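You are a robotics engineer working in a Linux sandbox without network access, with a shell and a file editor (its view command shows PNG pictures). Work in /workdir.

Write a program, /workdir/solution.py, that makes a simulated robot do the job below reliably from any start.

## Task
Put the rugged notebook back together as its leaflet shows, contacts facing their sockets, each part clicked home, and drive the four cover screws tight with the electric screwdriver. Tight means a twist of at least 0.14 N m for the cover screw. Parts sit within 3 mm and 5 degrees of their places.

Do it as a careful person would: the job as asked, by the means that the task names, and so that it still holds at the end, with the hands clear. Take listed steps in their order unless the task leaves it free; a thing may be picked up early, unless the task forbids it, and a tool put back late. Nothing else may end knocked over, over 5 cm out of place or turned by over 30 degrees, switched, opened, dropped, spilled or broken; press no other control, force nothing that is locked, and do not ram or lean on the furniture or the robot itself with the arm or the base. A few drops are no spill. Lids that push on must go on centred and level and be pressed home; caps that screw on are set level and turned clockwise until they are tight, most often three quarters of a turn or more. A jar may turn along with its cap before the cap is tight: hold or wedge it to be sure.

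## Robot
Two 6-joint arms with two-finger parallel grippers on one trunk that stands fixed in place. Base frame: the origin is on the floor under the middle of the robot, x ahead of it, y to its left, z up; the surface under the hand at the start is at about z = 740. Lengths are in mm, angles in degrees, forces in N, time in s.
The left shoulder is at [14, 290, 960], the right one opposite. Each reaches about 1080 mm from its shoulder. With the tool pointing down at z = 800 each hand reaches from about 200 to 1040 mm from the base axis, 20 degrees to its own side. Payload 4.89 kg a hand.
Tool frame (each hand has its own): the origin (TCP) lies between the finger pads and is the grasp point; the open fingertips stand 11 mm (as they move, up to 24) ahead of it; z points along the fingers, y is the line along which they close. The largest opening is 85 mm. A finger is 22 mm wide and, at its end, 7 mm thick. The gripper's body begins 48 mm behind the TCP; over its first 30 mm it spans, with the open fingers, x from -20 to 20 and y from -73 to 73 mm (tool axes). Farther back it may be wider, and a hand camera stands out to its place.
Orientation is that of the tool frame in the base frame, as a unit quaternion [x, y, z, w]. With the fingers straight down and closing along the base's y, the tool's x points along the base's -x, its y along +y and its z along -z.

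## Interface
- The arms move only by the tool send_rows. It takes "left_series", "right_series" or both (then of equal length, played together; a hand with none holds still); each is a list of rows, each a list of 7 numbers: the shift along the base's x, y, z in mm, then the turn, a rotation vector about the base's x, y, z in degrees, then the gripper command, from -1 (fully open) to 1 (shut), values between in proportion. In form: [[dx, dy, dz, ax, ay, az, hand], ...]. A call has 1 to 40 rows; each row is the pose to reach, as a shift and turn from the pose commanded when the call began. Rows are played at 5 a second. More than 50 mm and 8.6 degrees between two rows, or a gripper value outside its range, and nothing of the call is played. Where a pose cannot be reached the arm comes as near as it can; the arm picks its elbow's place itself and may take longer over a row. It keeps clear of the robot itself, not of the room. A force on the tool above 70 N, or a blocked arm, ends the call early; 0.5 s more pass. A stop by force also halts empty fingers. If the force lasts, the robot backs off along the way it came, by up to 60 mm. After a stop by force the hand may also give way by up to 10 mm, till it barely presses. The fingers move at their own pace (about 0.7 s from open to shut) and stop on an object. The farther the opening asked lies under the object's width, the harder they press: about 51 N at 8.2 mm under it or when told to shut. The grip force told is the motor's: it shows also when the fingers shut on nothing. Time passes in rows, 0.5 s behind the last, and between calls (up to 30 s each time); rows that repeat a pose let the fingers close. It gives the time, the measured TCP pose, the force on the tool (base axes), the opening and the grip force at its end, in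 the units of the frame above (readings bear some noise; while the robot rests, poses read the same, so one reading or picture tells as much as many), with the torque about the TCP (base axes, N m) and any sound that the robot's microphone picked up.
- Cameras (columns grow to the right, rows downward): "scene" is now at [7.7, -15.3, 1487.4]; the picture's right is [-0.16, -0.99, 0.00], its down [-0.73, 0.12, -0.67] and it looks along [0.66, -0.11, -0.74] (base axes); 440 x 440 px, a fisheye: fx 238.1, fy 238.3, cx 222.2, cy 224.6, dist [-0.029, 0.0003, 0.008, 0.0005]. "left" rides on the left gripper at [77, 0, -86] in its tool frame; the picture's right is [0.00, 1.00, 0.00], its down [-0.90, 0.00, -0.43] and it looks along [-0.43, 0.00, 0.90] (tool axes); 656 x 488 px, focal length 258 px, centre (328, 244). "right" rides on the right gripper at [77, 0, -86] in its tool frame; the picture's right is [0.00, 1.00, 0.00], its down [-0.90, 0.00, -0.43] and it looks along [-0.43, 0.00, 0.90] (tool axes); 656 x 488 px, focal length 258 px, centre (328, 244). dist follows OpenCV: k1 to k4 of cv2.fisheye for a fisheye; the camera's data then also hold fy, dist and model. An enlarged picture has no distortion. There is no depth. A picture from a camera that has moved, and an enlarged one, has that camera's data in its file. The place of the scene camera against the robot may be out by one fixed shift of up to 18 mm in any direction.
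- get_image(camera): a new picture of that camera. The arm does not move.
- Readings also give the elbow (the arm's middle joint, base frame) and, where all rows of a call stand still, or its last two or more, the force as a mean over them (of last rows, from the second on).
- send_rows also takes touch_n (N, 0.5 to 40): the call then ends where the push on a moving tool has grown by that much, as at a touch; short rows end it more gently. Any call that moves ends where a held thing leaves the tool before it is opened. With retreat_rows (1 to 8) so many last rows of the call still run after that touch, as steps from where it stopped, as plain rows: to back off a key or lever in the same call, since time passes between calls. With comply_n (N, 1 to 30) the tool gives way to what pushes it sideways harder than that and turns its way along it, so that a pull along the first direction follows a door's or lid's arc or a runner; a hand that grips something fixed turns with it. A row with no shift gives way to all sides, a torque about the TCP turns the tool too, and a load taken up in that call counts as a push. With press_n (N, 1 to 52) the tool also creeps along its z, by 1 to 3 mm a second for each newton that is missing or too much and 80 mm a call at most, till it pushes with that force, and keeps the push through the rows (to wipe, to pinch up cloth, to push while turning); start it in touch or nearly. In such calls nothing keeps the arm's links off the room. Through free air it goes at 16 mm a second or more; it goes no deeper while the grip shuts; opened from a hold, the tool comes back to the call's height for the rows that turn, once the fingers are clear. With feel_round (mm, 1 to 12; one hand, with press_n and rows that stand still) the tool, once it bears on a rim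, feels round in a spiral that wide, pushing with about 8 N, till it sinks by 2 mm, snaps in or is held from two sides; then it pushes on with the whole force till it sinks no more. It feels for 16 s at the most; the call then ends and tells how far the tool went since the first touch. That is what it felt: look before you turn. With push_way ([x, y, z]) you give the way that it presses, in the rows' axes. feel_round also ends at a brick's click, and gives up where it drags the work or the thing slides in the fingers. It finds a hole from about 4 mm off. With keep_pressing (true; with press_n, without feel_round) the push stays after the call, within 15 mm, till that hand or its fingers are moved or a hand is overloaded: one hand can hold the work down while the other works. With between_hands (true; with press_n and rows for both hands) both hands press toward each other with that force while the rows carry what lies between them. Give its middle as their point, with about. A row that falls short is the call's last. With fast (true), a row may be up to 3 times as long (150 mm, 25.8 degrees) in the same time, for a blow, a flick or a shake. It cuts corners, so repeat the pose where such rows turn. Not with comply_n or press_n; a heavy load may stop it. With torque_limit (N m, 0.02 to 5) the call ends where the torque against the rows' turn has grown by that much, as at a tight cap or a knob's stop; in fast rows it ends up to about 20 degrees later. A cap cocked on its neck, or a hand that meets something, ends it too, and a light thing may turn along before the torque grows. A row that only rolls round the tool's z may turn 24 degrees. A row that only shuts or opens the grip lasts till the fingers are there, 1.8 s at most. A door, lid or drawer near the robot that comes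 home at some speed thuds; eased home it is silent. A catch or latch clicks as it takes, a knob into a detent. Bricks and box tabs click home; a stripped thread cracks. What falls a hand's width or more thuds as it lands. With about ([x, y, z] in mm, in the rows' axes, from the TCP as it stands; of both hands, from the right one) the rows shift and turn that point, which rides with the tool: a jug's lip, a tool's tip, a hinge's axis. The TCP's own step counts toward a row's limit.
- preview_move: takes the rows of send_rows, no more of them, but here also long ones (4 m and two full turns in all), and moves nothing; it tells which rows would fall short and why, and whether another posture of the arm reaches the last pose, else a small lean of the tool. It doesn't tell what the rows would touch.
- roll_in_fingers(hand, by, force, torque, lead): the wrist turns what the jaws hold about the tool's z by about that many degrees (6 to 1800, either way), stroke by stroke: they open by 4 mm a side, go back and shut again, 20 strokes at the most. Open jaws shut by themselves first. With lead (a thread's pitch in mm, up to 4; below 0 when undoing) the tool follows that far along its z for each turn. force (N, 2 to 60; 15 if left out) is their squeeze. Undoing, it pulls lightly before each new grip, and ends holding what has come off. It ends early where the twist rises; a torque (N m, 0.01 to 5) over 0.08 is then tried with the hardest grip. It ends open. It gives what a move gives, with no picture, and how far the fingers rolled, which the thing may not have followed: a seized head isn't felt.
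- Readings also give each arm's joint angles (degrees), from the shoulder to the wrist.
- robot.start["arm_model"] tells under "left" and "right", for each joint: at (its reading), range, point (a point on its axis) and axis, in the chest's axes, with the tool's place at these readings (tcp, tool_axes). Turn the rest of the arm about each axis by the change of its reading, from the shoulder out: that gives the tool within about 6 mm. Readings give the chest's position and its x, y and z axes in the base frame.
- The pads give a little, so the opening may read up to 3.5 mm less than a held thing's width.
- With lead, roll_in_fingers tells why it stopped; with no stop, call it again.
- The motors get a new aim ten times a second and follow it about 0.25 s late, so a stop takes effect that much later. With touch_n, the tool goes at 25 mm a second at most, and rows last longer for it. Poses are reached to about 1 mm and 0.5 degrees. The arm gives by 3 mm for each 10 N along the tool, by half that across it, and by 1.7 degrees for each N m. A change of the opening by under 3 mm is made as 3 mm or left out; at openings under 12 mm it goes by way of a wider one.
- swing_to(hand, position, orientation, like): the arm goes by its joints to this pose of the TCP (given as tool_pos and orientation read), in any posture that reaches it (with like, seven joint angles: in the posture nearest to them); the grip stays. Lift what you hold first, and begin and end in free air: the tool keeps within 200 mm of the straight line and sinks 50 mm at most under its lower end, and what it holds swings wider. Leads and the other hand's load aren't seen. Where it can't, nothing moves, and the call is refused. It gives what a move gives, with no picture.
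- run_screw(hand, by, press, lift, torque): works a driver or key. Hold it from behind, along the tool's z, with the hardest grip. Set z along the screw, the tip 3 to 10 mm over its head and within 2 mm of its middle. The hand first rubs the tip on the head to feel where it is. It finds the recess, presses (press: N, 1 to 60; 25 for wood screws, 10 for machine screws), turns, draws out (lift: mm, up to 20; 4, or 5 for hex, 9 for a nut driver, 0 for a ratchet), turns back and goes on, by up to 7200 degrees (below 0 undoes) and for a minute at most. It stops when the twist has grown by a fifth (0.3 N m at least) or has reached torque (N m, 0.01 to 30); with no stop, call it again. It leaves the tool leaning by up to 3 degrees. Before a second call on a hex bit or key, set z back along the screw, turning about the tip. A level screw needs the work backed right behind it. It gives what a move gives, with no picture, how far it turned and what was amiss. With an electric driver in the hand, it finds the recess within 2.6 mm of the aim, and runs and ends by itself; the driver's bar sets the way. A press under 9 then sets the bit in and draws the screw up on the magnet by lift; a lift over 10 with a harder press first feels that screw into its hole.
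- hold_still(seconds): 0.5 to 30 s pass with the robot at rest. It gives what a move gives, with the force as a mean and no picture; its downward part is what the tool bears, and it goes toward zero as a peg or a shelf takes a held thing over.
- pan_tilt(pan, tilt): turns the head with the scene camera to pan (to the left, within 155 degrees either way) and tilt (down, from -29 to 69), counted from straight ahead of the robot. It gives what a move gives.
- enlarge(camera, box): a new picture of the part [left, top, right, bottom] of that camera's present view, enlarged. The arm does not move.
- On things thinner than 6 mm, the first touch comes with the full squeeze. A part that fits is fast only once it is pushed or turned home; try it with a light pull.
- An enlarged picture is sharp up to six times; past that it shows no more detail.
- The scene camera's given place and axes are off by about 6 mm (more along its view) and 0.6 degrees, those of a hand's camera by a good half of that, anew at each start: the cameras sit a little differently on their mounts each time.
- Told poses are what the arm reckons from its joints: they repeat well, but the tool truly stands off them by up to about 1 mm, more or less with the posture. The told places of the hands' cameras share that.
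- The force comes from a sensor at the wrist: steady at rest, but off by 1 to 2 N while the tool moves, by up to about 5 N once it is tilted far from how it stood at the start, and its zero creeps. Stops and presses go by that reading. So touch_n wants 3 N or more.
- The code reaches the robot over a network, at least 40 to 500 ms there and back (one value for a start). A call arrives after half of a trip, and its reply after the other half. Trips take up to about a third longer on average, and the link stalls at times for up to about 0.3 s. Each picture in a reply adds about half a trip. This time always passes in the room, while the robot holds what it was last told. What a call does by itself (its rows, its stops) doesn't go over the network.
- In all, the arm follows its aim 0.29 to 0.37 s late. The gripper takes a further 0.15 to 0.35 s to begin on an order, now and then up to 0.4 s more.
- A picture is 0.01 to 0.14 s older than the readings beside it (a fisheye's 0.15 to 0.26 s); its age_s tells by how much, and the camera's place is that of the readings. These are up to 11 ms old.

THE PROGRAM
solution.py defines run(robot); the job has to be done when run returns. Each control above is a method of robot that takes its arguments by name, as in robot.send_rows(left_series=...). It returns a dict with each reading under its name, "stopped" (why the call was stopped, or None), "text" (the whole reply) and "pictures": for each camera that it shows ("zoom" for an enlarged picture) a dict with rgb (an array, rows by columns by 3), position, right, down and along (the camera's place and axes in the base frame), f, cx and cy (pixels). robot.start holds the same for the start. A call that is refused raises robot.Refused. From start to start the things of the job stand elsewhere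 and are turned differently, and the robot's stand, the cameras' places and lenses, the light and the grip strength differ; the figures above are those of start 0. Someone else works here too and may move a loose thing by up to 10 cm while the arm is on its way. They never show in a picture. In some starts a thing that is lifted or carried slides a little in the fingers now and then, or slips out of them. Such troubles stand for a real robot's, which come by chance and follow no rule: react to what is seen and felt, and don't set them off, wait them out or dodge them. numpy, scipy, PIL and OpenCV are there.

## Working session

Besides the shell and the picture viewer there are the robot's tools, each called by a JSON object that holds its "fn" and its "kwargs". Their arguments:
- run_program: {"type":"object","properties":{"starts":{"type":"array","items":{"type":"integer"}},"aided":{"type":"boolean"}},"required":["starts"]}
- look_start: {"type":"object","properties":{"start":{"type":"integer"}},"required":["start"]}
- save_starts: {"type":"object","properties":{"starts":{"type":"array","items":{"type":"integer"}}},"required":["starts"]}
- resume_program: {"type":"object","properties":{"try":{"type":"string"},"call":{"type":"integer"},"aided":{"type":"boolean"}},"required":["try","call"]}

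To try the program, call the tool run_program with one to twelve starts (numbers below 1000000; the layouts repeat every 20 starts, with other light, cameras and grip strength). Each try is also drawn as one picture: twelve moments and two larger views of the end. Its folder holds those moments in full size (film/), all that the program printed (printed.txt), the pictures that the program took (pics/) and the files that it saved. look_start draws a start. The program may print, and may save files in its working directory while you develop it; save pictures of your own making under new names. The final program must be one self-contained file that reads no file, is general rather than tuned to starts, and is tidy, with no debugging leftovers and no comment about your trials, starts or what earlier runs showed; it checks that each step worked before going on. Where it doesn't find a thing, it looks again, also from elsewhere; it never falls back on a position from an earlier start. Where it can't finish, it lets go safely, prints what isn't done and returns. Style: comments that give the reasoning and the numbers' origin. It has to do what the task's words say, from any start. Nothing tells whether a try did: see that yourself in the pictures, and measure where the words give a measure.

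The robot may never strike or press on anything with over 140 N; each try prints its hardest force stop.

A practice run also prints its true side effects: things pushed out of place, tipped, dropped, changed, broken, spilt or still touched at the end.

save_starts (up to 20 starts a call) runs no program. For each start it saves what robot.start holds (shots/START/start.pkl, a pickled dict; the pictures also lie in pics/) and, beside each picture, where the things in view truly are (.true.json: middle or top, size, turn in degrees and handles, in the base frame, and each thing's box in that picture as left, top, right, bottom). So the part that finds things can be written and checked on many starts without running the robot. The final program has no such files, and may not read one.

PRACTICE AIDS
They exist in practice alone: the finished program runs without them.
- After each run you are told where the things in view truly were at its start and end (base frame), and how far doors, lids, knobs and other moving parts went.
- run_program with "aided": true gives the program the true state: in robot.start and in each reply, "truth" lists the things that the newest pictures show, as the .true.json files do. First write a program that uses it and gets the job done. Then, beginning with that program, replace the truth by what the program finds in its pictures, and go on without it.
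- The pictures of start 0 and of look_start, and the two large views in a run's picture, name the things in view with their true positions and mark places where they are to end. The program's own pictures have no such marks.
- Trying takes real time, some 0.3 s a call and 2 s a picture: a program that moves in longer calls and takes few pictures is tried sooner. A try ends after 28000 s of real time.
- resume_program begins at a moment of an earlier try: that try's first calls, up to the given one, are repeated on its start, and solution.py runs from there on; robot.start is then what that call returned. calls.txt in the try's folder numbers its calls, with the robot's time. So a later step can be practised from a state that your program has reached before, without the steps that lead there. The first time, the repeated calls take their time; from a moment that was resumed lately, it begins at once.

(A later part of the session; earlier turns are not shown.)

```bash
cd /workdir; cat dev/tail.py; cat dev/x/drop_screw.py; cat dev/build.py; wc -l dev/src/*.py
```

```text
# ---------------- development logging (not part of the final program) ----------------
import sys, pickle, time, traceback, os, copy
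cv2.setNumThreads(1)
_L = open('log.txt', 'a', buffering=1)
def LOG(*a): print(*a, file=_L)
def _x(T): return ' '.join(f'{v:.1f}' for v in np.r_[T[:3, 3], lean_and_yaw(T)[0][:2], yaw_of(T)])
OFF = {}
class _Proxy:
    def __init__(s, r): s.r = r; s.start = r.start; s.Refused = r.Refused; s.n = 0; s.t = 0; s.truth = {}
    def __getattr__(s, name):
        def f(**kw):
            r = getattr(s.r, name)(**kw); s.n += 1; s.t = r.get('t', s.t)
            for t in r.get('truth') or []:
                if 'size' in t and t['name'] != 'cover screw': s.truth[t['name']] = t
            if name in ('enlarge', 'get_image'):
                T = [f"{t['name'].split()[-1]}{[int(c) for c in t['centre']]}y{t.get('yaw'):.0f}t{t.get('tilt'):.0f}" for t in r.get('truth') or [] if 'size' in t and t['name'].split()[-1] in ('module','disk','pack','drive','cover','screw','screwdriver')]
                LOG(f'#{s.n} t{s.t:.0f}', name, kw.get('camera'), kw.get('box'), *(T if kw.get('camera') != 'scene' else [])); return r
            h = kw.get('hand') or ('left' if 'left_series' in kw else 'right')
            rows = kw.get(h + '_series'); opt = {k: v for k, v in kw.items() if not k.endswith('series') and k != 'hand'}
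            T = pose(r[h + '_tool_pos'] + OFF.get(h, np.zeros(3))); T[:3, :3] = Rotation.from_quat(r[h + '_orientation']).as_matrix()
            extra = [l[:200] for l in r['text'].split('\n') if not l.startswith(('left_', 'right_', 'chest', 'head', 't:', 'stopped', 'truth', 'stops so far')) and 'joints allow' not in l]
            LOG(f'#{s.n} t{s.t:.0f}', h[0], name if not rows else f'r{len(rows)}', opt or '', '[' + _x(T @ TOOL_TO_HAND) + ']', 'F', r[h + '_wrist_force'], 'w', r[h + '_width'], (r['stopped'] or '')[:70 + 200 * ('limit' in (r['stopped'] or ''))], extra or '')
            return r
        return f
def _show(v):
    if isinstance(v, np.ndarray): return '[' + _x(v) + ']' if v.shape == (4, 4) else str(np.round(v, 1)) if v.size < 8 else ''
    if isinstance(v, Fit): return f'Fit({_x(v.pose)} s{v.score:.2f} v{v.seen:.2f})'
    if isinstance(v, Thing): return v.name + ('' if v.pose is None else '@' + _x(v.pose))
    if isinstance(v, Arm): return v.side
    if isinstance(v, (tuple, list)): return '(' + ','.join(_show(x) for x in v) + ')'
    return str(v) if isinstance(v, (int, float, str, bool, type(None))) else ''
def _wrap(owner, name):
    g = owner[name] if isinstance(owner, dict) else getattr(owner, name)
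    def f(*a, **k):
        t0 = time.process_time(); r = g(*a, **k)
        if sys._getframe(1).f_code.co_name != 'seen_in_survey' or r.merit > .45: LOG('   ', name, *[_show(x) for x in a if isinstance(x, (Thing, Arm))], '->', _show(r), f'{time.process_time() - t0:.1f}s')
        return r
    if isinstance(owner, dict): owner[name] = f
    else: setattr(owner, name, f)
for _n in ('search', 'settle_pose'): _wrap(globals(), _n)
for _n in DEV_WRAP: _wrap(Job, _n)
_sg = Arm.see_grip
def _see_grip(a):
    g = a.grip; r = _sg(a); LOG('    true_grip', a.side, a.load.name, '->', _show(a.grip), f's{r:.2f} d', _x(inv(a.grip) @ g)); return r
Arm.see_grip = _see_grip
def print(*a, _p=print, **k):
    _p(*a, **k)
    if not k: _p('!!!!!', *a, file=_L)
_fit = fit
def fit(*a, **k):
    r = _fit(*a, **k); c = sys._getframe(1).f_code.co_name
    if c not in ('search', 'settle_pose', '<genexpr>', '<listcomp>', 'see_grip'): LOG('      fit', c, _show(r), 'd', _x(inv(a[2]) @ r.pose))
    return r
_steps = Job.steps
def _state(job):
    return dict(mounts=[a.mount for a in job.arms], offsets=[a.offset for a in job.arms], things={k: v.pose for k, v in vars(job).items() if isinstance(v, Thing)}, parts=[p.pose for p in job.parts],
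                plain={k: v for k, v in vars(job).items() if not isinstance(v, Thing) and k not in ('robot', 'arms', 'parts', 'get_bearings')}, opening=[a.opening for a in job.arms], aim=[a.aim for a in job.arms])
def _dev_steps(job):
    first = 0
    if RESUME:
        st = pickle.load(open(RESUME, 'rb')); first = st['k']; job.robot.n = st['n']
        for a, m, o, aim, f in zip(job.arms, st['mounts'], st['opening'], st['aim'], st['offsets']): a.correct(m, f); a.opening, a.aim = o, aim; OFF[a.side] = a.offset
        for k, v in st['things'].items(): getattr(job, k).pose = v
        for p, v in zip(job.parts, st['parts']): p.pose = v
        vars(job).update(st['plain'])
        if first > 5: job.notebook.edges = job.notebook.outline = CLOSED_NOTEBOOK_EDGES
    for k, (words, step, args) in enumerate(_steps(job)):
        if k < first or k >= STOP: continue
        def f(*a, k=k, words=words, step=step):
            LOG('=====', k, words, 'call', job.robot.n); st = _state(job)
            pickle.dump(dict(st, k=k, n=job.robot.n), open(f'state{job.robot.n}.pkl', 'wb'))
            step(*a)
            OFF.update({a.side: a.offset for a in job.arms})
            if k == 0: LOG('offsets', *[np.round(a.offset, 1) for a in job.arms], 'mounts', *[np.round(np.r_[a.mount[:3, 3], rotation_vector(a.mount)], 2) for a in job.arms], 'N', _x(job.notebook.pose))
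        if k == 0: job.get_bearings = f
        yield words, f, args
Job.steps = _dev_steps
_run = run
def run(robot):
    p = _Proxy(robot)
    try: _run(p)
    except Exception: LOG(traceback.format_exc()); print(traceback.format_exc()[-600:])
    LOG('END t', p.t, 'cpu', time.process_time())

_rng = np.random.default_rng(int(time.time() * 1000) % 100000)
_plan = set(_rng.choice(4, 2, replace=False).tolist()); _count = [-1]; _armed = [False]
_grasp, _play = Arm.grasp, Arm.play
def _g(arm, piece, grip):
    _grasp(arm, piece, grip)
    if piece.name == 'screw': _count[0] += 1; _armed[0] = _count[0] in _plan
def _p(arm, poses, **o):
    if _armed[0] and arm.load and len(poses) >= 4 and not o and norm((poses[-1] - arm.aim)[:2, 3]) > 30:
        _armed[0] = False; k = int(_rng.integers(0, len(poses) - 1)); poses = poses + [poses[-1]] * 5; LOG('   INJECT drop at row', k)
        R = [[*(e[:3, 3] - arm.aim[:3, 3]), *rotation_vector(e @ inv(arm.aim)), 0.6 if k - 1 <= i < k + 2 else 1] for i, e in enumerate(poses)]
        arm.call('send_rows', **{arm.side + '_series': np.round(R, 3).tolist()})
    return _play(arm, poses, **o)
Arm.grasp, Arm.play = _g, _p
_all = _steps
def _steps(job):
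    for k, s in enumerate(_all(job)):
        if k not in (1, 2, 3, 4, 10): yield s
TRIES = 4
import glob,sys
src=''.join(open(f).read() for f in sorted(glob.glob('/workdir/dev/src/*.py')))
a=dict(x.split('=',1) for x in sys.argv[1:] if '=' in x)
if 'final' not in sys.argv:
    src+=f"\nRESUME={a.get('resume')!r}\nSTOP={a.get('stop',99)}\nDEV_WRAP=[n for n in ('choose','see_notebook','screw_in_hole','seen_in_survey','calibrate','locate','head_near','find_fallen_screw') if hasattr(Job,n)]\n"+open('/workdir/dev/tail.py').read()
    if 'extra' in a: src+=open(a['extra']).read()
open('/workdir/solution.py','w').write(src); compile(src,'solution.py','exec'); print(src.count('\n'),'lines')
   68 dev/src/a_geom.py
  320 dev/src/b_vision.py
  128 dev/src/c_models.py
  226 dev/src/d_arm.py
  256 dev/src/e_bench.py
  389 dev/src/f_job.py
 1387 total
```

```bash
cd /workdir; cat dev/src/a_geom.py dev/src/b_vision.py
```

```text
import itertools

import cv2
import numpy as np
from scipy.optimize import least_squares
from scipy.spatial.transform import Rotation

# ----------------------------------------------------------------------------------------------
# Rigid poses, as 4 x 4 matrices (mm, degrees)
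# ----------------------------------------------------------------------------------------------

inv = np.linalg.inv
norm = np.linalg.norm


def pose(position=(0, 0, 0), turn=(0, 0, 0)):
    """The pose at `position`, turned by the rotation vector `turn`."""
    result = np.eye(4)
    result[:3, :3] = cv2.Rodrigues(np.radians(np.asarray(turn, float)))[0]
    result[:3, 3] = position
    return result


def shift(x=0.0, y=0.0, z=0.0):
    return pose((x, y, z))


def spin(degrees):
    return pose(turn=(0, 0, degrees))


def moved_to(frame, position):
    result = frame.copy()
    result[:3, 3] = position
    return result


def apply(frame, points):
    return np.asarray(points, float) @ frame[:3, :3].T + frame[:3, 3]


def rotation_vector(frame):
    return Rotation.from_matrix(frame[:3, :3]).as_rotvec(degrees=True)


def lean_and_yaw(frame):
    """Splits a turn into a yaw about the vertical and then a lean about a level axis."""
    up = frame[:3, 2]
    axis = np.cross((0, 0, 1), up)
    lean = axis / max(norm(axis), 1e-9) * np.degrees(np.arctan2(norm(axis), up[2]))
    level = pose(turn=-lean) @ frame
    return lean, np.degrees(np.arctan2(level[1, 0], level[0, 0]))


def tilt_of(frame):
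    return norm(lean_and_yaw(frame)[0])


def yaw_of(frame):
    return lean_and_yaw(frame)[1]


def wrap(degrees, period=360.0):
    return (degrees + period / 2) % period - period / 2


def unit(vector):
    return vector / np.maximum(norm(vector, axis=-1, keepdims=True), 1e-9)


# ----------------------------------------------------------------------------------------------
# Seeing: every thing is a set of edges, found coarsely in a view from above and then fitted
# ----------------------------------------------------------------------------------------------

# An edge is told by the colour difference across it (weights of red, green and blue), which
# holds up under any light far better than the colours themselves.
LIGHT, DARK, EITHER, YELLOW, BLUE, GREEN = range(6)
TONES = np.array([[1 / 3, 1 / 3, 1 / 3], [-1 / 3, -1 / 3, -1 / 3], [1 / 3, 1 / 3, 1 / 3],
                  [0.5, 0.5, -1], [-0.75, -0.25, 1], [-1, 1, 0]], np.float32)
BLACK_LEVEL = 25.0    # added to the brightness that a step is divided by, so that grain in shadows counts little
FAINTEST = 0.06       # the least relative step that counts as an edge


# When an edge shows, as bounds on the cosine between its outward direction and the way to the camera.
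# A block's outline is its top edge on the far side and its foot on the near side; a round wall's
# outline is where the view grazes it.
ALWAYS, FAR_SIDE, NEAR_SIDE, GRAZED = (-2, 2), (-2, 0), (0, 2), (-0.13, 0.13)


def line(start, end, tone, outward, pitch=3.0, shows=ALWAYS):
    """Edge points as rows: place, direction along the edge, direction out of the patch, tone, when it shows."""
    start, end = np.asarray(start, float), np.asarray(end, float)
    count = max(2, int(round(norm(end - start) / pitch)))
    share = (np.arange(count)[:, None] + 0.5) / count
    rest = np.concatenate([unit(end - start), outward, [tone], shows])
    return np.hstack([start + share * (end - start), np.tile(rest, (count, 1))])


def rectangle(x0, x1, y0, y1, z, tone, pitch=3.0, shows=ALWAYS):
    return np.vstack([line((x0, y0, z), (x1, y0, z), tone, (0, -1, 0), pitch, shows),
                      line((x0, y1, z), (x1, y1, z), tone, (0, 1, 0), pitch, shows),
                      line((x0, y0, z), (x0, y1, z), tone, (-1, 0, 0), pitch, shows),
                      line((x1, y0, z), (x1, y1, z), tone, (1, 0, 0), pitch, shows)])


def block(x0, x1, y0, y1, foot, top, tone, pitch=3.0):
    return np.vstack([rectangle(x0, x1, y0, y1, top, tone, pitch, FAR_SIDE),
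                      rectangle(x0, x1, y0, y1, foot, tone, pitch, NEAR_SIDE)])


def disc(x, y, z, radius, tone, count=16, shows=ALWAYS):
    angle = np.arange(count) * 2 * np.pi / count
    out = np.column_stack([np.cos(angle), np.sin(angle), np.zeros(count)])
    return np.hstack([(x, y, z) + radius * out, np.cross((0, 0, 1), out), out, np.tile([tone, *shows], (count, 1))])


def rod(start, end, radius, tone, pitch, first=(1, 0, 0), second=(0, 1, 0), angles=range(0, 360, 15)):
    """The outline of a round wall about a line, over the angles from the direction `first` toward `second`."""
    outs = [np.cos(a) * np.array(first) + np.sin(a) * np.array(second) for a in np.radians(angles)]
    return np.vstack([line(start + radius * out, end + radius * out, tone, out, pitch, GRAZED) for out in outs])


def rounded_block(low, high, radius, tone, pitch):
    """The outline of a block with opposite corners `low` and `high` whose twelve edges are rounded."""
    middle, half, axes = np.add(low, high) / 2, np.subtract(high, low) / 2 - radius, np.eye(3)
    parts = []
    for k in range(3):
        for first, second in itertools.product((axes[k - 1], -axes[k - 1]), (axes[k - 2], -axes[k - 2])):
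            centre, along = middle + (first + second) * half, axes[k] * half
            parts.append(rod(centre - along, centre + along, radius, tone, pitch, first, second, range(0, 91, 15)))
    return np.vstack(parts)


def placed(edges, frame):
    turn = frame[:3, :3].T
    return np.hstack([apply(frame, edges[:, :3]), edges[:, 3:6] @ turn, edges[:, 6:9] @ turn, edges[:, 9:]])


def showing(edges, eye):
    """Which of the edge points show from the place `eye`."""
    sight = eye - edges[:, :3]
    sight -= edges[:, 3:6] * np.sum(sight * edges[:, 3:6], axis=1, keepdims=True)
    cosine = np.sum(edges[:, 6:9] * unit(sight), axis=1)
    return (cosine >= edges[:, 10]) & (cosine <= edges[:, 11])


class View:
    """A picture with its camera's pose; `mount` corrects the told pose in the camera's frame, `offset` in the base's."""

    def __init__(self, picture, mount=np.eye(4), offset=(0, 0, 0)):
        self.image = cv2.GaussianBlur(np.asarray(picture["rgb"], np.float32), (0, 0), 0.7)
        axes = np.array([picture["right"], picture["down"], picture["along"]], float).T
        self.told = pose(np.add(picture["position"], offset))
        self.told[:3, :3] = Rotation.from_matrix(axes).as_matrix()
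        self.camera = self.told @ mount
        self.focal = picture["f"]
        self.centre = np.array([picture["cx"], picture["cy"]]) - 0.5    # pixel centres count from 0

    def pixels(self, local):
        return self.centre + self.focal * local[..., :2] / np.maximum(local[..., 2:], 1.0)

    def project(self, points):
        return self.pixels(apply(inv(self.camera), points))

    def inside(self, pixels, margin=3):
        height, width = self.image.shape[:2]
        return np.all((pixels >= margin) & (pixels <= (width - 1 - margin, height - 1 - margin)), axis=-1)

    def sample(self, pixels):
        pixels = pixels.astype(np.float32)
        return cv2.remap(self.image, pixels[..., 0], pixels[..., 1], cv2.INTER_LINEAR,
                         borderMode=cv2.BORDER_REPLICATE)

    def on_level(self, pixels, z):
        """Where the rays through these pixels meet the level plane at height z."""
        pixels = np.asarray(pixels, float)
        rays = np.concatenate([(pixels - self.centre) / self.focal, np.ones(pixels.shape[:-1] + (1,))], -1)
        rays = rays @ self.camera[:3, :3].T
        return self.camera[:3, 3] + rays * (z - self.camera[2, 3]) / np.minimum(rays[..., 2:], -1e-3)

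    def from_above(self, middle, half, z, grain):
        """The square round `middle` on the level z, redrawn with rows along x and columns along y."""
        steps = np.arange(-round(half / grain), round(half / grain) + 1) * grain
        x, y = np.meshgrid(middle[0] + steps, middle[1] + steps, indexing="ij")
        pixels = self.project(np.dstack([x, y, np.full(x.shape, z)]))
        size = grain * self.focal / norm(self.camera[:3, 3] - (middle[0], middle[1], z))
        smooth = cv2.GaussianBlur(self.image, (0, 0), max(0.3, 0.4 * size))    # against aliasing
        drawn = cv2.remap(smooth, *np.moveaxis(pixels.astype(np.float32), -1, 0), cv2.INTER_LINEAR,
                          borderMode=cv2.BORDER_REPLICATE)
        return drawn, self.inside(pixels), np.dstack([x, y])


def candidates(view, edges, middle, half, z, grain, yaws, keep=6):
    """The level poses, on the height z and within `half` of `middle`, whose edges best meet the picture's."""
    level = np.median(edges[:, 2])
    eye = view.camera[:3, 3] - (middle[0], middle[1], z)
    pad = int(np.ceil((norm(edges[:, :2], axis=1).max() + np.ptp(edges[:, 2])) / grain)) + 1
    drawn, seen, ground = view.from_above(middle, half + pad * grain, z + level, grain)
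    brightness = cv2.blur(drawn.mean(2), (5, 5)) + BLACK_LEVEL
    directions, answers = 24, {}
    for tone in set(edges[:, 9].astype(int)):
        channel = drawn @ TONES[tone]
        fall = -np.dstack([cv2.Sobel(channel, cv2.CV_32F, 0, 1), cv2.Sobel(channel, cv2.CV_32F, 1, 0)]) / 4
        steepness = norm(fall, axis=2) / brightness
        strength, fall = seen * steepness / (steepness + 2 * FAINTEST), unit(fall)
        for k in range(directions):
            angle = 2 * np.pi * k / directions
            match = fall @ np.float32([np.cos(angle), np.sin(angle)])
            match = np.abs(match) if tone == EITHER else np.maximum(match, 0)
            answers[tone, k] = cv2.GaussianBlur(np.float32(strength * match ** 4), (3, 3), 0)
    size = drawn.shape[0] - 2 * pad
    found = []
    for yaw in yaws:
        turned = placed(edges, spin(yaw))
        turned = turned[showing(turned, eye)]
        turned = turned[np.linspace(0, len(turned) - 1, min(len(turned), 140)).astype(int)]
        # Points above or below the drawn level appear shifted along the line of sight.
        flat = eye[:2] + (turned[:, :2] - eye[:2]) * (eye[2] - level) / (eye[2] - turned[:, 2:3])
        cells = np.clip(np.round(flat / grain).astype(int) + pad, 0, 2 * pad)
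        ways = np.round(np.arctan2(turned[:, 7], turned[:, 6]) / (2 * np.pi) * directions).astype(int) % directions
        total = np.zeros((size, size), np.float32)
        for (row, column), way, tone in zip(cells, ways, turned[:, 9].astype(int)):
            total += answers[tone, way][row:row + size, column:column + size]
        for _ in range(min(keep, 4)):
            _, best, _, (column, row) = cv2.minMaxLoc(total)
            found.append((best / len(turned), *ground[row + pad, column + pad], yaw))
            cv2.circle(total, (column, row), 4, 0, -1)
    chosen = []
    for _, x, y, yaw in sorted(found, reverse=True):
        if all(np.hypot(x - a, y - b) > 4 * grain or abs(wrap(yaw - c)) > 20 for a, b, c in chosen):
            chosen.append((x, y, yaw))
            if len(chosen) == keep:
                break
    return [pose((x, y, z), (0, 0, yaw)) for x, y, yaw in chosen]


def nearest_edges(view, local, reach):
    """For edge points given in the camera's frame: where the picture's edge is, within `reach` mm.

    Returns its pixel, the direction across it, the mm that a pixel spans there, whether the point
    is in the picture and whether an edge was met.
    """
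    at = view.pixels(local[:, :3])
    along = unit(view.pixels(local[:, :3] + local[:, 3:6]) - at)
    across = along[:, ::-1] * (1, -1)
    across *= np.sign(np.sum(across * (view.pixels(local[:, :3] + local[:, 6:9]) - at), axis=1))[:, None]
    scale = np.maximum(local[:, 2], 1.0) / view.focal
    span = np.maximum(reach / scale, 2.0)    # never less than two pixels
    half = int(min(np.ceil(np.median(span)), 40)) + 2
    offsets = np.arange(-half, half + 1)
    ladder = at[:, None] + offsets[None, :, None] * across[:, None]
    profile = sum(view.sample(ladder + side * along[:, None]) for side in (-1.2, 0, 1.2)) / 3
    tones = local[:, 9].astype(int)
    channel = np.einsum("nkc,nc->nk", profile, TONES[tones])
    fall = channel[:, :-2] - channel[:, 2:]
    fall[tones == EITHER] = np.abs(fall[tones == EITHER])
    strength = fall / (cv2.blur(profile.mean(2), (7, 1))[:, 1:-1] + BLACK_LEVEL)
    before, peak, after = fall[:, :-2], fall[:, 1:-1], fall[:, 2:]
    strength, offsets = np.maximum(strength[:, 1:-1], 0), offsets[2:-2]
    merit = np.where((peak >= before) & (peak > after) & (strength > FAINTEST),
                     strength / (strength + 0.3) * np.exp(-(offsets / span[:, None]) ** 2), 0)
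    rows, best = np.arange(len(at)), merit.argmax(1)
    before, peak, after = before[rows, best], peak[rows, best], after[rows, best]
    offset = offsets[best] + 0.5 * (before - after) / np.minimum(before - 2 * peak + after, -1e-6)
    visible = view.inside(at) & (local[:, 2] > 20) & showing(local, np.zeros(3))
    met = visible & (merit[rows, best] > 0)
    return at + np.where(met, offset, 0)[:, None] * across, across, scale, visible, met


class Fit:
    """A fitted pose. `score` is the share of the edge points in view that lie on an edge, `seen` the share in view."""

    def __init__(self, frame, score, seen):
        self.pose, self.position, self.score, self.seen = frame, frame[:3, 3], score, seen
        self.merit = score * min(1.0, seen / 0.7)    # a scrap at the picture's border proves little


def fit(views, edges, guess, slack, reach=3.0):
    """Fits the edges to the pictures, starting from the pose `guess` and looking `reach` mm to either side.

    `slack` is how far the guess may be expected to be off: x, y, z in mm and three turns in
    degrees, in the thing's own frame.
    """
    slack, change = np.asarray(slack, float), np.zeros(6)
    to_cameras = [inv(view.camera) @ guess for view in views]

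    def misses(values):
        points = apply(pose(values[:3], values[3:]), edges[:, :3])
        return np.concatenate([np.sum((view.pixels(apply(frame, points)) - at) * across, axis=1) * scale
                               for view, frame, (at, across, scale, _, _) in zip(views, to_cameras, found)])

    for stage in np.geomspace(reach, 0.5, 4 + 2 * int(reach > 2) + 2 * int(reach > 5)):
        local = [placed(edges, frame @ pose(change[:3], change[3:])) for frame in to_cameras]
        found = [nearest_edges(view, points, stage) for view, points in zip(views, local)]
        scale, visible, met = (np.concatenate([each[k] for each in found]) for k in (2, 3, 4))
        miss = misses(change)
        slope = np.column_stack([(misses(change + 0.01 * step) - miss) / 0.01 for step in np.eye(6)])
        step = np.zeros(6)
        for width in (1.0, 0.7, 0.5, 0.4):
            weight = met / (1 + ((miss + slope @ step) / np.maximum(width * stage, 0.6 * scale)) ** 2) ** 2
            # Neighbouring points share their errors, so a picture counts as 30 points good to 0.2 mm.
            weight *= 30 * len(views) / max(met.sum(), 30) / max(0.2, 0.2 * stage) ** 2
            step = -np.linalg.solve(slope.T @ (slope * weight[:, None]) + np.diag(slack ** -2),
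                                    slope.T @ (weight * miss) + change / slack ** 2)
        change += step
    on_edge = met & (np.abs(misses(change)) < np.maximum(0.45, 0.8 * scale))
    turned_to_camera = sum(showing(points, np.zeros(3)).sum() for points in local)
    return Fit(guess @ pose(change[:3], change[3:]), on_edge.sum() / max(visible.sum(), 1),
               visible.sum() / max(turned_to_camera, 1))


FOUND, SURE = 0.6, 0.8    # a true fit has 0.8 to 1 of its edges met, a chance one about a half
LEVEL = (4, 4, 0.5, 0.2, 0.2, 4)    # the slack of a thing that lies flat on a known height
AFLOAT = (4, 4, 8, 0.5, 0.5, 4)     # of such a thing to a camera that is not yet calibrated
ASKEW = (6, 6, 10, 10, 10, 6)       # of one that may lean on something
HELD = (2, 1, 4, 1.5, 4, 1)         # in the hand's frame: a held thing slides and swings in the plane of the pads
SPOT = (1.5, 1.5, 0.2, 0.01, 0.01, 0.01)    # of a small round mark on a known height


def best(fits):
    return max(fits, key=lambda found: found.merit)


def square(middle, half, z):
    return [(middle[0] + x, middle[1] + y, z) for x in (-half, half) for y in (-half, half)]


def search(view, thing, middle, half, z, slack=LEVEL, yaws=(-180, 180)):
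    """The best fit of a thing that lies flat on the height z, within `half` of `middle`."""
    step = np.degrees(1.6 * thing.grain / thing.radius)    # a turn that moves its rim by under two pixels
    guesses = candidates(view, thing.outline, middle, half, z, thing.grain, np.arange(*yaws, step), 4)
    found = best(fit([view], thing.edges, guess, slack, 2 * thing.grain) for guess in guesses)
    if np.ptp(yaws) < 360:
        return found
    # The outlines look the same end for end, so the other way round always gets a hearing.
    return best([found, fit([view], thing.edges, found.pose @ spin(180), slack, 2 * thing.grain)])


def settle_pose(views, thing, guess):
    """The fit near `guess`; flat on its height unless it fits clearly better leaning."""
    flat = fit(views, thing.edges, guess, LEVEL)
    if not isinstance(thing, Part):
        return flat
    leans = [(0, 0)] + [(x, y) for x in (-9, 0, 9) for y in (-9, 0, 9) if (x or y) and flat.merit < SURE]
    askew = best(fit(views, thing.edges, guess @ pose(turn=(*lean, 0)), ASKEW, 5) for lean in leans)
    return askew if askew.merit > flat.merit + 0.08 else flat


def changes(before, after, middle, half, z, known):
    """Small patches that differ between two pictures from one pose, other than at the `known` points.

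    Returns how plain each one is and its pixel in the later picture.
    """
    grain, near = 0.6, np.ones((3, 3))    # the pose repeats to a pixel of this size
    (old, seen, _), (new, also_seen, ground) = (view.from_above(middle, half, z, grain) for view in (before, after))
    old, new = np.log(old + BLACK_LEVEL), np.log(new + BLACK_LEVEL)
    change = np.maximum(new - cv2.dilate(old, near), cv2.erode(old, near) - new).max(2).clip(0, 0.1) * seen * also_seen
    for point in after.on_level(after.project(known), z):
        change[norm(ground - point[:2], axis=2) < 10] = 0
    patches = cv2.GaussianBlur(change, (0, 0), 3 / grain) - cv2.GaussianBlur(change, (0, 0), 9 / grain)
    peaks = (patches == cv2.dilate(patches, np.ones((41, 41)))) & (patches > 0.004)
    return [(plain, after.project((*point, z))) for plain, point in zip(patches[peaks], ground[peaks])]


def match_silhouette(view, solids, postures, middle, half):
    """Finds a small thing of bare metal, whose outline melts into a grey top while its facets and threads stand out.

    It is made of convex `solids` and has one of the `postures` on the level of `middle`. Returns by how
    much it is richer in detail than the 4 mm round it (0 to 1), and its pose.
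    """
    grain, border = 0.15, 20
    drawn, seen, ground = view.from_above(middle, half + border, middle[2], grain)
    grey = np.log(drawn.mean(2) + BLACK_LEVEL)
    detail = cv2.GaussianBlur(np.abs(grey - cv2.GaussianBlur(grey, (0, 0), 0.8 / grain)), (0, 0), 0.4 / grain)
    detail = np.float32(seen * detail / (detail + 3 * np.median(detail) + 1e-6))
    eye, centre, found = view.camera[:3, 3] - middle, round(border / grain), []
    for posture in postures:
        inside = np.zeros((2 * centre + 1,) * 2, np.float32)
        for points in (apply(posture, solid) for solid in solids):
            flat = eye[:2] + (points[:, :2] - eye[:2]) * eye[2] / (eye[2] - points[:, 2:])
            cv2.fillConvexPoly(inside, cv2.convexHull(np.int32(flat[:, ::-1] / grain + centre + 0.5)), 1)
        ring = np.abs(cv2.distanceTransform(np.uint8(1 - inside), cv2.DIST_L2, 3) * grain - 2.5) < 1.5
        pattern = np.float32(inside - ring * inside.sum() / ring.sum())
        _, score, _, (column, row) = cv2.minMaxLoc(cv2.matchTemplate(detail, pattern, cv2.TM_CCORR))
        # Weighed so that a posture which explains more of the detail wins over one that fits a part of it.
        found.append((score * grain / np.sqrt(90 * inside.sum()),
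                      pose((*ground[row + centre, column + centre], middle[2])) @ posture))
    return max(found, key=lambda each: each[0])
```

```bash
cd /workdir; cat dev/src/c_models.py dev/src/d_arm.py
```

```text
# ----------------------------------------------------------------------------------------------
# The things of the job. Sizes are in mm, measured in close pictures. Each thing's frame has its
# origin in the middle of its underside and, once it is fitted, the same axes as the notebook's.
# ----------------------------------------------------------------------------------------------

TABLE = 740.0    # the height of the table top, from the task

# The notebook lies belly up. Its origin is on the table under the middle of the bay, with y
# toward the optical drive's slot.
DECK = 40.0      # its belly, and the top of the fitted cover
DECK_LOW, DECK_HIGH = (-120, -105), (120, 235)    # its corners
HOLES = [(-98, 83), (98, 83), (98, -83), (-98, -83)]    # the brass nuts that take the screws; the last two are at its rim
NUT_HEIGHT = 37.3
NUT = np.vstack([disc(0, 0, 0, 3.8, YELLOW), disc(0, 0, 0, 1.9, DARK, 12)])
DECK_EDGES = np.vstack([
    rectangle(13.7, 46.1, 122.8, 158.1, 40.4, LIGHT),             # the barcode sticker
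    rectangle(-48.1, -13.9, 139.8, 200.3, 40.4, LIGHT),           # the job note
    rectangle(-108.5, 108.5, -93.5, 93.5, 39.3, DARK, 10)])       # the rim of the bay
NOTEBOOK_EDGES = np.vstack([DECK_EDGES] + [disc(x, y, NUT_HEIGHT, 3.8, YELLOW) for x, y in HOLES])

MEMORY_EDGES = np.vstack([
    rectangle(-33.9, 33.9, -15, 15, 2, GREEN)[23:],               # the board, but for its row of contacts
    line((-31.8, -12.2, 2), (31.8, -12.2, 2), YELLOW, (0, 1, 0)),  # the contacts' inner end
    rectangle(-22.1, 22.1, -5.6, 7.6, 3.5, LIGHT, 2)])            # the label
DISK_EDGES = np.vstack([
    rectangle(-34.2, 34.2, -49.2, 49.2, 7, EITHER, 6),            # the bright metal case
    rectangle(-29.1, 29.1, -35.9, 44.2, 7, LIGHT),                # the label, set back from the plug
    rectangle(1.4, 13.5, 17.4, 38.6, 7, DARK, 2),                 # its logo and barcode, which tell its ends apart
    rectangle(-22, -12, -27, -6.5, 7, DARK),
    block(-1.85, 1.85, -13.6, 13.6, 7, 18.6, BLUE, 2)])           # the tab
BATTERY_EDGES = np.vstack([
    block(-26.9, 26.9, -64.9, 64.9, 0.4, 16.3, DARK, 4),
    rectangle(-27.2, -20.9, 27.9, 50.1, 17.1, YELLOW, 1.5)])      # the contact patch
DRIVE_EDGES = np.vstack([
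    rectangle(24.5, 51.4, -49.5, 21.5, 12.3, YELLOW),             # the laser warning
    rectangle(-51.7, -31.6, -32.7, 33.4, 12.3, EITHER, 4),        # the white label
    line((-64, -65.2, 12.3), (64, -65.2, 12.3), EITHER, (0, -1, 0), 6),
    line((-64, -65, 12.3), (-64, 60, 12.3), EITHER, (-1, 0, 0), 6),
    line((64, -65, 12.3), (64, 60, 12.3), EITHER, (1, 0, 0), 6),
    line((-64, 73, 22.3), (64, 73, 22.3), DARK, (0, 1, 0), 4, FAR_SIDE),    # the black bezel
    line((-64, 73, 0.3), (64, 73, 0.3), DARK, (0, 1, 0), 4, NEAR_SIDE),
    line((-64, 63, 22.3), (64, 63, 22.3), DARK, (0, -1, 0), 4, FAR_SIDE),
    line((-64, 63, 12.3), (64, 63, 12.3), DARK, (0, -1, 0), 4, NEAR_SIDE)])
BEZEL_EDGES = line((-64, 72.5, 22.3), (64, 72.5, 22.3), DARK, (0, 1, 0), 4)    # all that shows of the fitted drive
COVER_EDGES = np.vstack([
    rectangle(-108.1, 108.1, -93.1, 93.1, 3, EITHER, 8),
    rectangle(40.05, 62.45, 40, 70.4, 3, LIGHT, 2),               # the test sticker
    rectangle(-42, -20, -74.8, -21.9, 3, DARK),                   # the two vents
    rectangle(-70, -48, -74.8, -21.9, 3, DARK)] + [disc(x, y, 3, 3.1, EITHER, 8) for x, y in HOLES])
CLOSED_NOTEBOOK_EDGES = np.vstack([DECK_EDGES, placed(COVER_EDGES, shift(z=DECK - 3))])
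COVER_HOLE = disc(0, 0, 0, 3.1, DARK)

STAND_HEIGHT = 10.0
STAND_EDGES = np.vstack([rectangle(-15, 15, -61, 61, STAND_HEIGHT, BLUE), rectangle(-15, 15, -61, 61, 0, BLUE, 3, NEAR_SIDE)])
STAND_HOLES = [(0, y, 4) for y in (45, 15, -15, -45)]    # where the screws' tips rest
# A screw's origin is its tip. It is 16 long with a head of 9 by 4, which shows as a grey disc on the stand's blue.
SCREW_LENGTH = 16.0
SCREW_ON_BLUE = disc(0, 0, 15.5, 4.45, YELLOW, 24)
SCREW_HEAD = np.vstack([disc(0, 0, 0, 3.65, LIGHT, 24), disc(0, 0, 0, 2.95, DARK, 24),    # the ring round its recess
                        disc(0, 0, -0.9, 4.45, EITHER, 24)])
SCREW_SOLIDS = [np.vstack([disc(0, 0, z, radius, EITHER)[:, :3] for z, radius in rings])
                for rings in ([(0, 1.4), (1, 2), (12, 2)], [(12, 4.5), (15, 4.5), (16, 3.7)])]    # shank and head
# A fallen screw may stay on its flat tip or its head. Mostly it lies, on its tip and its head's rim, 76.6 degrees over.
LYING = shift(13, 0, 1.6) @ pose(turn=(0, -76.6, 0))    # the head is then over the origin and the tip along x
SCREW_POSTURES = [np.eye(4), pose((0, 0, SCREW_LENGTH), (180, 0, 0))] + [spin(yaw) @ LYING for yaw in range(0, 360, 10)]
# It is then taken with the fingertips just off the ground, its head 6 mm from the pads' edge so that the tip stands out.
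LYING_GRIP = inv(LYING) @ shift(-5, 0, 24.6)

# The driver's origin is the white cross on the end of its handle, with the bit 220 below it.
DRIVER_LENGTH = 220.0
CROSS_ARM = np.vstack([line((1.2, 1.2, 0), (5.1, 1.2, 0), LIGHT, (0, 1, 0), 1.1),
                       line((1.2, -1.2, 0), (5.1, -1.2, 0), LIGHT, (0, -1, 0), 1.1),
                       line((5.1, -1.2, 0), (5.1, 1.2, 0), LIGHT, (1, 0, 0), 1.1)])
DRIVER_EDGES = np.vstack([placed(CROSS_ARM, spin(turn)) for turn in (0, 90, 180, 270)]
                         + [rounded_block((-21, -21, -107.4), (21, 21, 0), 6.25, BLUE, 4)])
BLOCK_HEIGHT, BLOCK_DEPTH = 70.0, 64.0    # the wooden block that it stands in, and how deep
BLOCK_HOLE = disc(0, 0, 0, 4.4, DARK)
BLOCK_EDGES = np.vstack([block(-35, 35, -52.5, 52.5, 0, BLOCK_HEIGHT, YELLOW, 8), placed(BLOCK_HOLE, shift(z=BLOCK_HEIGHT))])


class Thing:
    """`rest` is the height of its origin as it is laid out, `grain` the mm to a pixel that a search for it needs."""

    def __init__(self, name, edges, rest, grain, outline=None):
        self.name, self.edges, self.rest, self.grain = name, edges, rest, grain
        self.outline = edges if outline is None else outline    # the edges to search with, all near one level
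        self.radius = norm(edges[:, :2], axis=1).max()
        self.pose = None    # where it was last seen


class Piece(Thing):
    """A thing to be picked up. `grip` is the hand's pose in its frame, `width` what lies between the
    pads and `opening` what the fingers have room to open to."""

    def __init__(self, name, edges, rest, grain, grip, width, opening, outline=None):
        super().__init__(name, edges, rest, grain, outline)
        self.grip, self.width, self.opening = grip, width, opening


class Part(Piece):
    """A part of the notebook; `seat` is its place in the notebook's frame."""

    def __init__(self, name, edges, rest, grain, grip, width, opening, seat):
        super().__init__(name, edges, rest, grain, grip, width, opening)
        self.seat = pose(seat)


def parts_in_order():
    """The leaflet's steps. The grips leave the fingertips just clear of whatever lies under the pads."""
    return [Part("memory module", MEMORY_EDGES, TABLE + 14, 1.5, shift(z=19.7), 30, 44, (-52, 56.7, 24)),
            Part("hard disk", DISK_EDGES, TABLE, 1.5, shift(z=33) @ spin(90), 4.2, 20, (-50, -30.3, 17)),
            Part("battery", BATTERY_EDGES, TABLE, 2, shift(z=25) @ spin(90), 54, 68, (55.8, 0, 17)),
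            Part("optical drive", DRIVE_EDGES, TABLE + 19.3, 2, shift(0, 68, 37.9), 9.9, 22, (0.3, 172.5, 19.8)),
            Part("base cover", COVER_EDGES, TABLE, 2.5, shift(z=28.5), 12.9, 28, (0, 0, 37))]


def cover_screw():
    """Gripped with the fingertips 1 mm over the stand and the head between the pads' ends."""
    return Piece("screw", SCREW_ON_BLUE, TABLE + 4, 0.5, shift(z=31.2), 8.7, 20)


def screwdriver():
    """Gripped high enough for the hand's camera to see the cross under the palm."""
    top_face = DRIVER_EDGES[(DRIVER_EDGES[:, 2] > -7) & (np.abs(DRIVER_EDGES[:, 5]) < 0.5)]
    return Piece("screwdriver", DRIVER_EDGES, TABLE + BLOCK_HEIGHT - BLOCK_DEPTH + DRIVER_LENGTH, 1.5,
                 shift(z=-26), 42.2, 70, top_face)


# ----------------------------------------------------------------------------------------------
# One arm. Poses are those of the hand's frame: the tool's, turned so that it has the base's
# axes when the fingers point down and close along y. Its camera is then on the robot's side.
# ----------------------------------------------------------------------------------------------

TOOL_TO_HAND = np.diag([-1.0, 1, -1, 1])
OPEN = 85.0
# From robot.start["arm_model"]: the stretched arm, its sideways offset, the wrist's two links and its roll range.
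ARM_LENGTH, ARM_OFFSET, WRIST_LINK, HAND_LENGTH, ROLL_RANGE = 816.9, 133.0, 100.0, 242.0, 175.0
ROW_SHIFT, ROW_TURN = 48.0, 8.3    # just under what a row may hold
# The hand as balls (x, y, z, radius): fingers, both knuckles, body and camera; and the radii of the wrist's three joints.
HAND_BALLS = np.array([(0, 0, 0, 25), (0, 45, 55, 30), (0, -45, 55, 30), (0, 0, 110, 45), (-77, 0, 86, 30)])
WRIST_RADII = (50, 50, 62)


class Trouble(Exception):
    """A step has not worked."""


def finger_length(opening):
    """How far the fingertips stand ahead of the TCP; measured by touching a flat top."""
    return np.interp(opening, (0, 10, 20, 30, 40, 62, 85), (23.9, 24.2, 24.2, 23.5, 22.4, 18.4, 11.0))


def raised(frame, height):
    return shift(z=height) @ frame


def zoom_box(pixels, size):
    """The box round these pixels that has the picture's shape, lies inside it and enlarges six times at most."""
    low, high = pixels.min(0), pixels.max(0)
    half = np.clip(max((high - low) / size), 1 / 6, 1) * size / 2
    middle = np.clip((low + high) / 2, half, size - half)
    return [int(round(value)) for value in (*(middle - half), *(middle + half))]


class Arm:
    def __init__(self, robot, side):
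        self.robot, self.side, self.sign = robot, side, 1 if side == "left" else -1
        self.shoulder = np.add(robot.start["chest position"], robot.start["arm_model"][side]["point"][0])
        self.opening = OPEN
        self.load = None       # the piece that the fingers hold
        self.grip = None       # the hand's pose in that piece's frame
        self.origin = None     # the hand's pose when it took the piece
        self.heard = ""        # the replies since the caller last cleared it
        self.offset = np.zeros(3)    # what the told poses are out by; the two arms disagree by a mm or two
        self.read(robot.start)
        self.aim = self.pose   # rows count from the pose last commanded, so that is kept track of
        self.mount = np.eye(4)
        self.lens = View(robot.start["pictures"][side])
        self.camera = inv(self.pose) @ self.lens.told

    def read(self, reply):
        tool = pose(reply[self.side + "_tool_pos"] + self.offset)
        tool[:3, :3] = Rotation.from_quat(reply[self.side + "_orientation"]).as_matrix()
        self.pose = tool @ TOOL_TO_HAND
        self.width, self.force = reply[self.side + "_width"], np.array(reply[self.side + "_wrist_force"])
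        self.stopped = reply["stopped"] or ""
        self.heard += reply["text"]

    def call(self, control, **arguments):
        self.read(getattr(self.robot, control)(**arguments))
        # Shut fingers close up when their load goes; 2 mm is under the width of the thinnest one, the disk's tab.
        if self.load and ("left the tool" in self.stopped or self.width < max(2.0, 0.75 * self.load.width)):
            lost, self.aim = self.load, self.pose
            self.give_up_load()
            raise Trouble(f"the {lost.name} slipped out of the fingers")

    def give_up_load(self):
        """Notes where the load was last, which is where a search for it will begin."""
        if self.load:
            self.load.pose, self.load = self.pose @ inv(self.grip), None

    def correct(self, mount, offset):
        self.mount, self.offset = mount, self.offset + offset
        self.pose, self.aim = pose(offset) @ self.pose, pose(offset) @ self.aim

    # -- What the arm can reach

    def bearing(self, hand):
        """The direction of the upright plane that the arm's long links lie in."""
        x, y, _ = apply(hand, (0, 0, HAND_LENGTH)) - self.shoulder
        return np.degrees(np.arctan2(y, x) + self.sign * np.arcsin(min(1, ARM_OFFSET / np.hypot(x, y))))

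    def roll(self, hand):
        return wrap(yaw_of(hand) - self.bearing(hand))

    def wrist(self, hand):
        """The places of the wrist's three joints, from the hand's end to the forearm's."""
        across, last = spin(self.bearing(hand))[:3, 1], apply(hand, (0, 0, HAND_LENGTH))
        middle = last - WRIST_LINK * unit(np.cross(across, hand[:3, 2]))
        return np.array([last, middle, middle + self.sign * ARM_OFFSET * across])

    def balls(self, hand):
        """The centres and radii of balls that hold the hand and the wrist."""
        return np.vstack([apply(hand, HAND_BALLS[:, :3]), self.wrist(hand)]), np.r_[HAND_BALLS[:, 3], WRIST_RADII]

    def spare_reach(self, hand):
        return ARM_LENGTH - norm(self.wrist(hand)[-1] - self.shoulder)

    def within_reach(self, hand, pivot, spare=10.0):
        """The pose, leant toward the shoulder about `pivot` by as little as brings it into reach."""
        axis = unit(np.cross(np.subtract(pivot, self.shoulder), (0, 0, 1)))
        for angle in np.arange(0, 40, 0.25):
            leant = pose(pivot, angle * axis) @ pose(np.negative(pivot)) @ hand
            if self.spare_reach(leant) >= spare:
                return leant
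        raise Trouble("it lies out of reach")

    # -- Moving

    def path(self, start, goal, step=ROW_SHIFT, turn=ROW_TURN):
        """The poses along a straight line. The hand turns the way round that keeps its roll in range."""
        first, last = (np.concatenate([end[:3, 3], lean_and_yaw(end)[0], [self.bearing(end) + self.roll(end)]])
                       for end in (start, goal))
        way = last - first
        count = int(max(norm(way[:3]) / step, 1.03 * norm(way[3:]) / turn)) + 1
        return [pose(row[:3], row[3:6]) @ spin(row[6]) for row in np.linspace(first, last, count + 1)[1:]]

    def play(self, poses, **options):
        """Sends the poses as rows, 40 to a call and well short of half a turn. Tells if all were played."""
        while poses:
            rows = [[*(each[:3, 3] - self.aim[:3, 3]), *rotation_vector(each @ inv(self.aim)),
                     1 - 2 * self.opening / OPEN] for each in poses[:40]]
            rows = list(itertools.takewhile(lambda row: norm(row[3:6]) < 150, rows))
            self.call("send_rows", **{self.side + "_series": np.round(rows, 3).tolist()}, **options)
            if self.stopped:
                self.aim = self.pose
                return False
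            self.aim, poses = poses[len(rows) - 1], poses[len(rows):]
        return True

    def go(self, goal, step=None, settle=0):
        """A move through free air, at half speed with a load. `settle` rows let it come fully to rest."""
        pace = 0.6 if self.load else 1.0
        for allowed in (1.5, 2.0, 4.0) if settle else (4.0, 4.0, 5.0):    # mm; a stretched arm comes less close
            if not self.play(self.path(self.aim, goal, step or pace * ROW_SHIFT, pace * ROW_TURN) + [goal] * settle):
                self.back_off()
                raise Trouble("the arm was stopped on its way")
            if norm(self.pose[:3, 3] - goal[:3, 3]) < allowed:
                return
            if norm(self.force) > 15:    # more than any load weighs
                self.back_off()
                raise Trouble("the hand has run into something")
            self.aim = self.pose
        raise Trouble("the arm does not get where it is sent")

    def feel(self, start, goal, force=4.0, step=2.0):
        """Goes to `start` and creeps on to `goal`. Tells whether it touched something on the way."""
        self.go(start, settle=1)
        self.aim = self.pose    # so that the first row takes out what the arm is still off by
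        return not self.play([start] + self.path(start, goal, step, 1.0) + [goal], touch_n=force)

    def press(self, force, **options):
        """Pushes on for 1.6 s. This leaves the commanded pose deep in the work: `back_off` has to follow."""
        self.play([self.aim] * 8, press_n=force, **options)

    def back_off(self, way=(0, 0, 1)):
        """One long row, longer than the 25 mm that the arm gives under the hardest press."""
        self.play([pose(np.multiply(way, 45.0)) @ self.aim] * 2)
        self.aim = self.pose

    def set_fingers(self, opening):
        self.give_up_load()
        self.opening = opening
        self.play([self.aim] * 4)

    def grasp(self, piece, grip):
        """Comes down round the piece, shuts the fingers and checks that they have met a thing of its width."""
        hand = piece.pose @ grip
        if self.feel(hand @ shift(z=15), hand):
            if (inv(hand) @ self.pose)[2, 3] > 6:
                raise Trouble(f"the fingers came down on something beside the {piece.name}")
            # Fingertips that meet the top that the piece lies on need room to grow longer as they shut.
            self.go(self.pose @ shift(z=finger_length(piece.width) - finger_length(piece.opening) + 0.6))
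        self.set_fingers(0.0)
        if abs(self.width - piece.width) > max(1.5, 0.06 * piece.width):
            self.set_fingers(piece.opening)
            raise Trouble(f"the fingers did not close on the {piece.name}")
        self.load, self.origin, self.heard = piece, self.pose, ""
        self.grip = inv(piece.pose) @ self.pose
        self.grip[:3, 3] -= self.grip[:3, 1] * ((self.grip[:3, 3] - grip[:3, 3]) @ self.grip[:3, 1])    # the pads centre it

    # -- Looking

    def look(self, points, margin=6):
        """A picture from the hand's camera, enlarged onto the given points."""
        pixels = self.lens.pixels(apply(inv(self.pose @ self.camera @ self.mount), points))
        box = zoom_box(np.vstack([pixels - margin, pixels + margin]), np.array(self.lens.image.shape[1::-1]))
        return View(self.robot.enlarge(camera=self.side, box=box)["pictures"]["zoom"], self.mount, self.offset)

    def clear_of_fingers(self, edges):
        """Those edge points, given in the hand's frame, that the gripping fingers do not hide from the camera."""
        eye, hidden = self.camera[:3, 3], False
        for x in (-12, 0, 12):
            share = (x - eye[0]) / np.maximum(edges[:, :1] - eye[0], 1e-3)
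            _, y, z = (eye + share * (edges[:, :3] - eye)).T
            up, out = z + finger_length(self.load.width), np.abs(y) - self.load.width / 2
            hidden = hidden | (share[:, 0] < 1.02) & (up > -1) & (out > -1) & (out < 16 + up / 2)
        return edges[~hidden]

    def see_grip(self):
        """Corrects the grip by what the camera shows, since things slide in the fingers.

        Returns the share of the load's edges that were met.
        """
        edges = placed(self.load.edges, inv(self.grip))
        view = self.look(apply(self.pose, edges[:, :3]), margin=20)
        edges, fits = self.clear_of_fingers(edges), []
        for along, slide, swing in itertools.product((0, 6, -6), (0, 4, 8), (0, 5, -5)):
            fits.append(fit([view], edges, self.pose @ pose((along, 0, -slide), (0, swing, 0)), HELD))
            if fits[-1].score > SURE:
                break
        found = best(fits)
        self.grip = self.grip @ inv(found.pose) @ self.pose
        return found.score

    def viewpoint(self, target, height, yaw=0.0, lean=0.0, off=8.0):
        """The hand's pose with its camera `height` over the target, which it sees `off` degrees toward the fingers.

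        The picture is clear of the fingers from -18 to 34 degrees, so 8 is the middle of that.
        """
        eye = shift(-height * np.tan(np.radians(off)), 0, height) @ pose(-self.camera[:3, 3])
        return self.within_reach(pose(target, (0, -lean, 0)) @ spin(yaw) @ eye, target)
```

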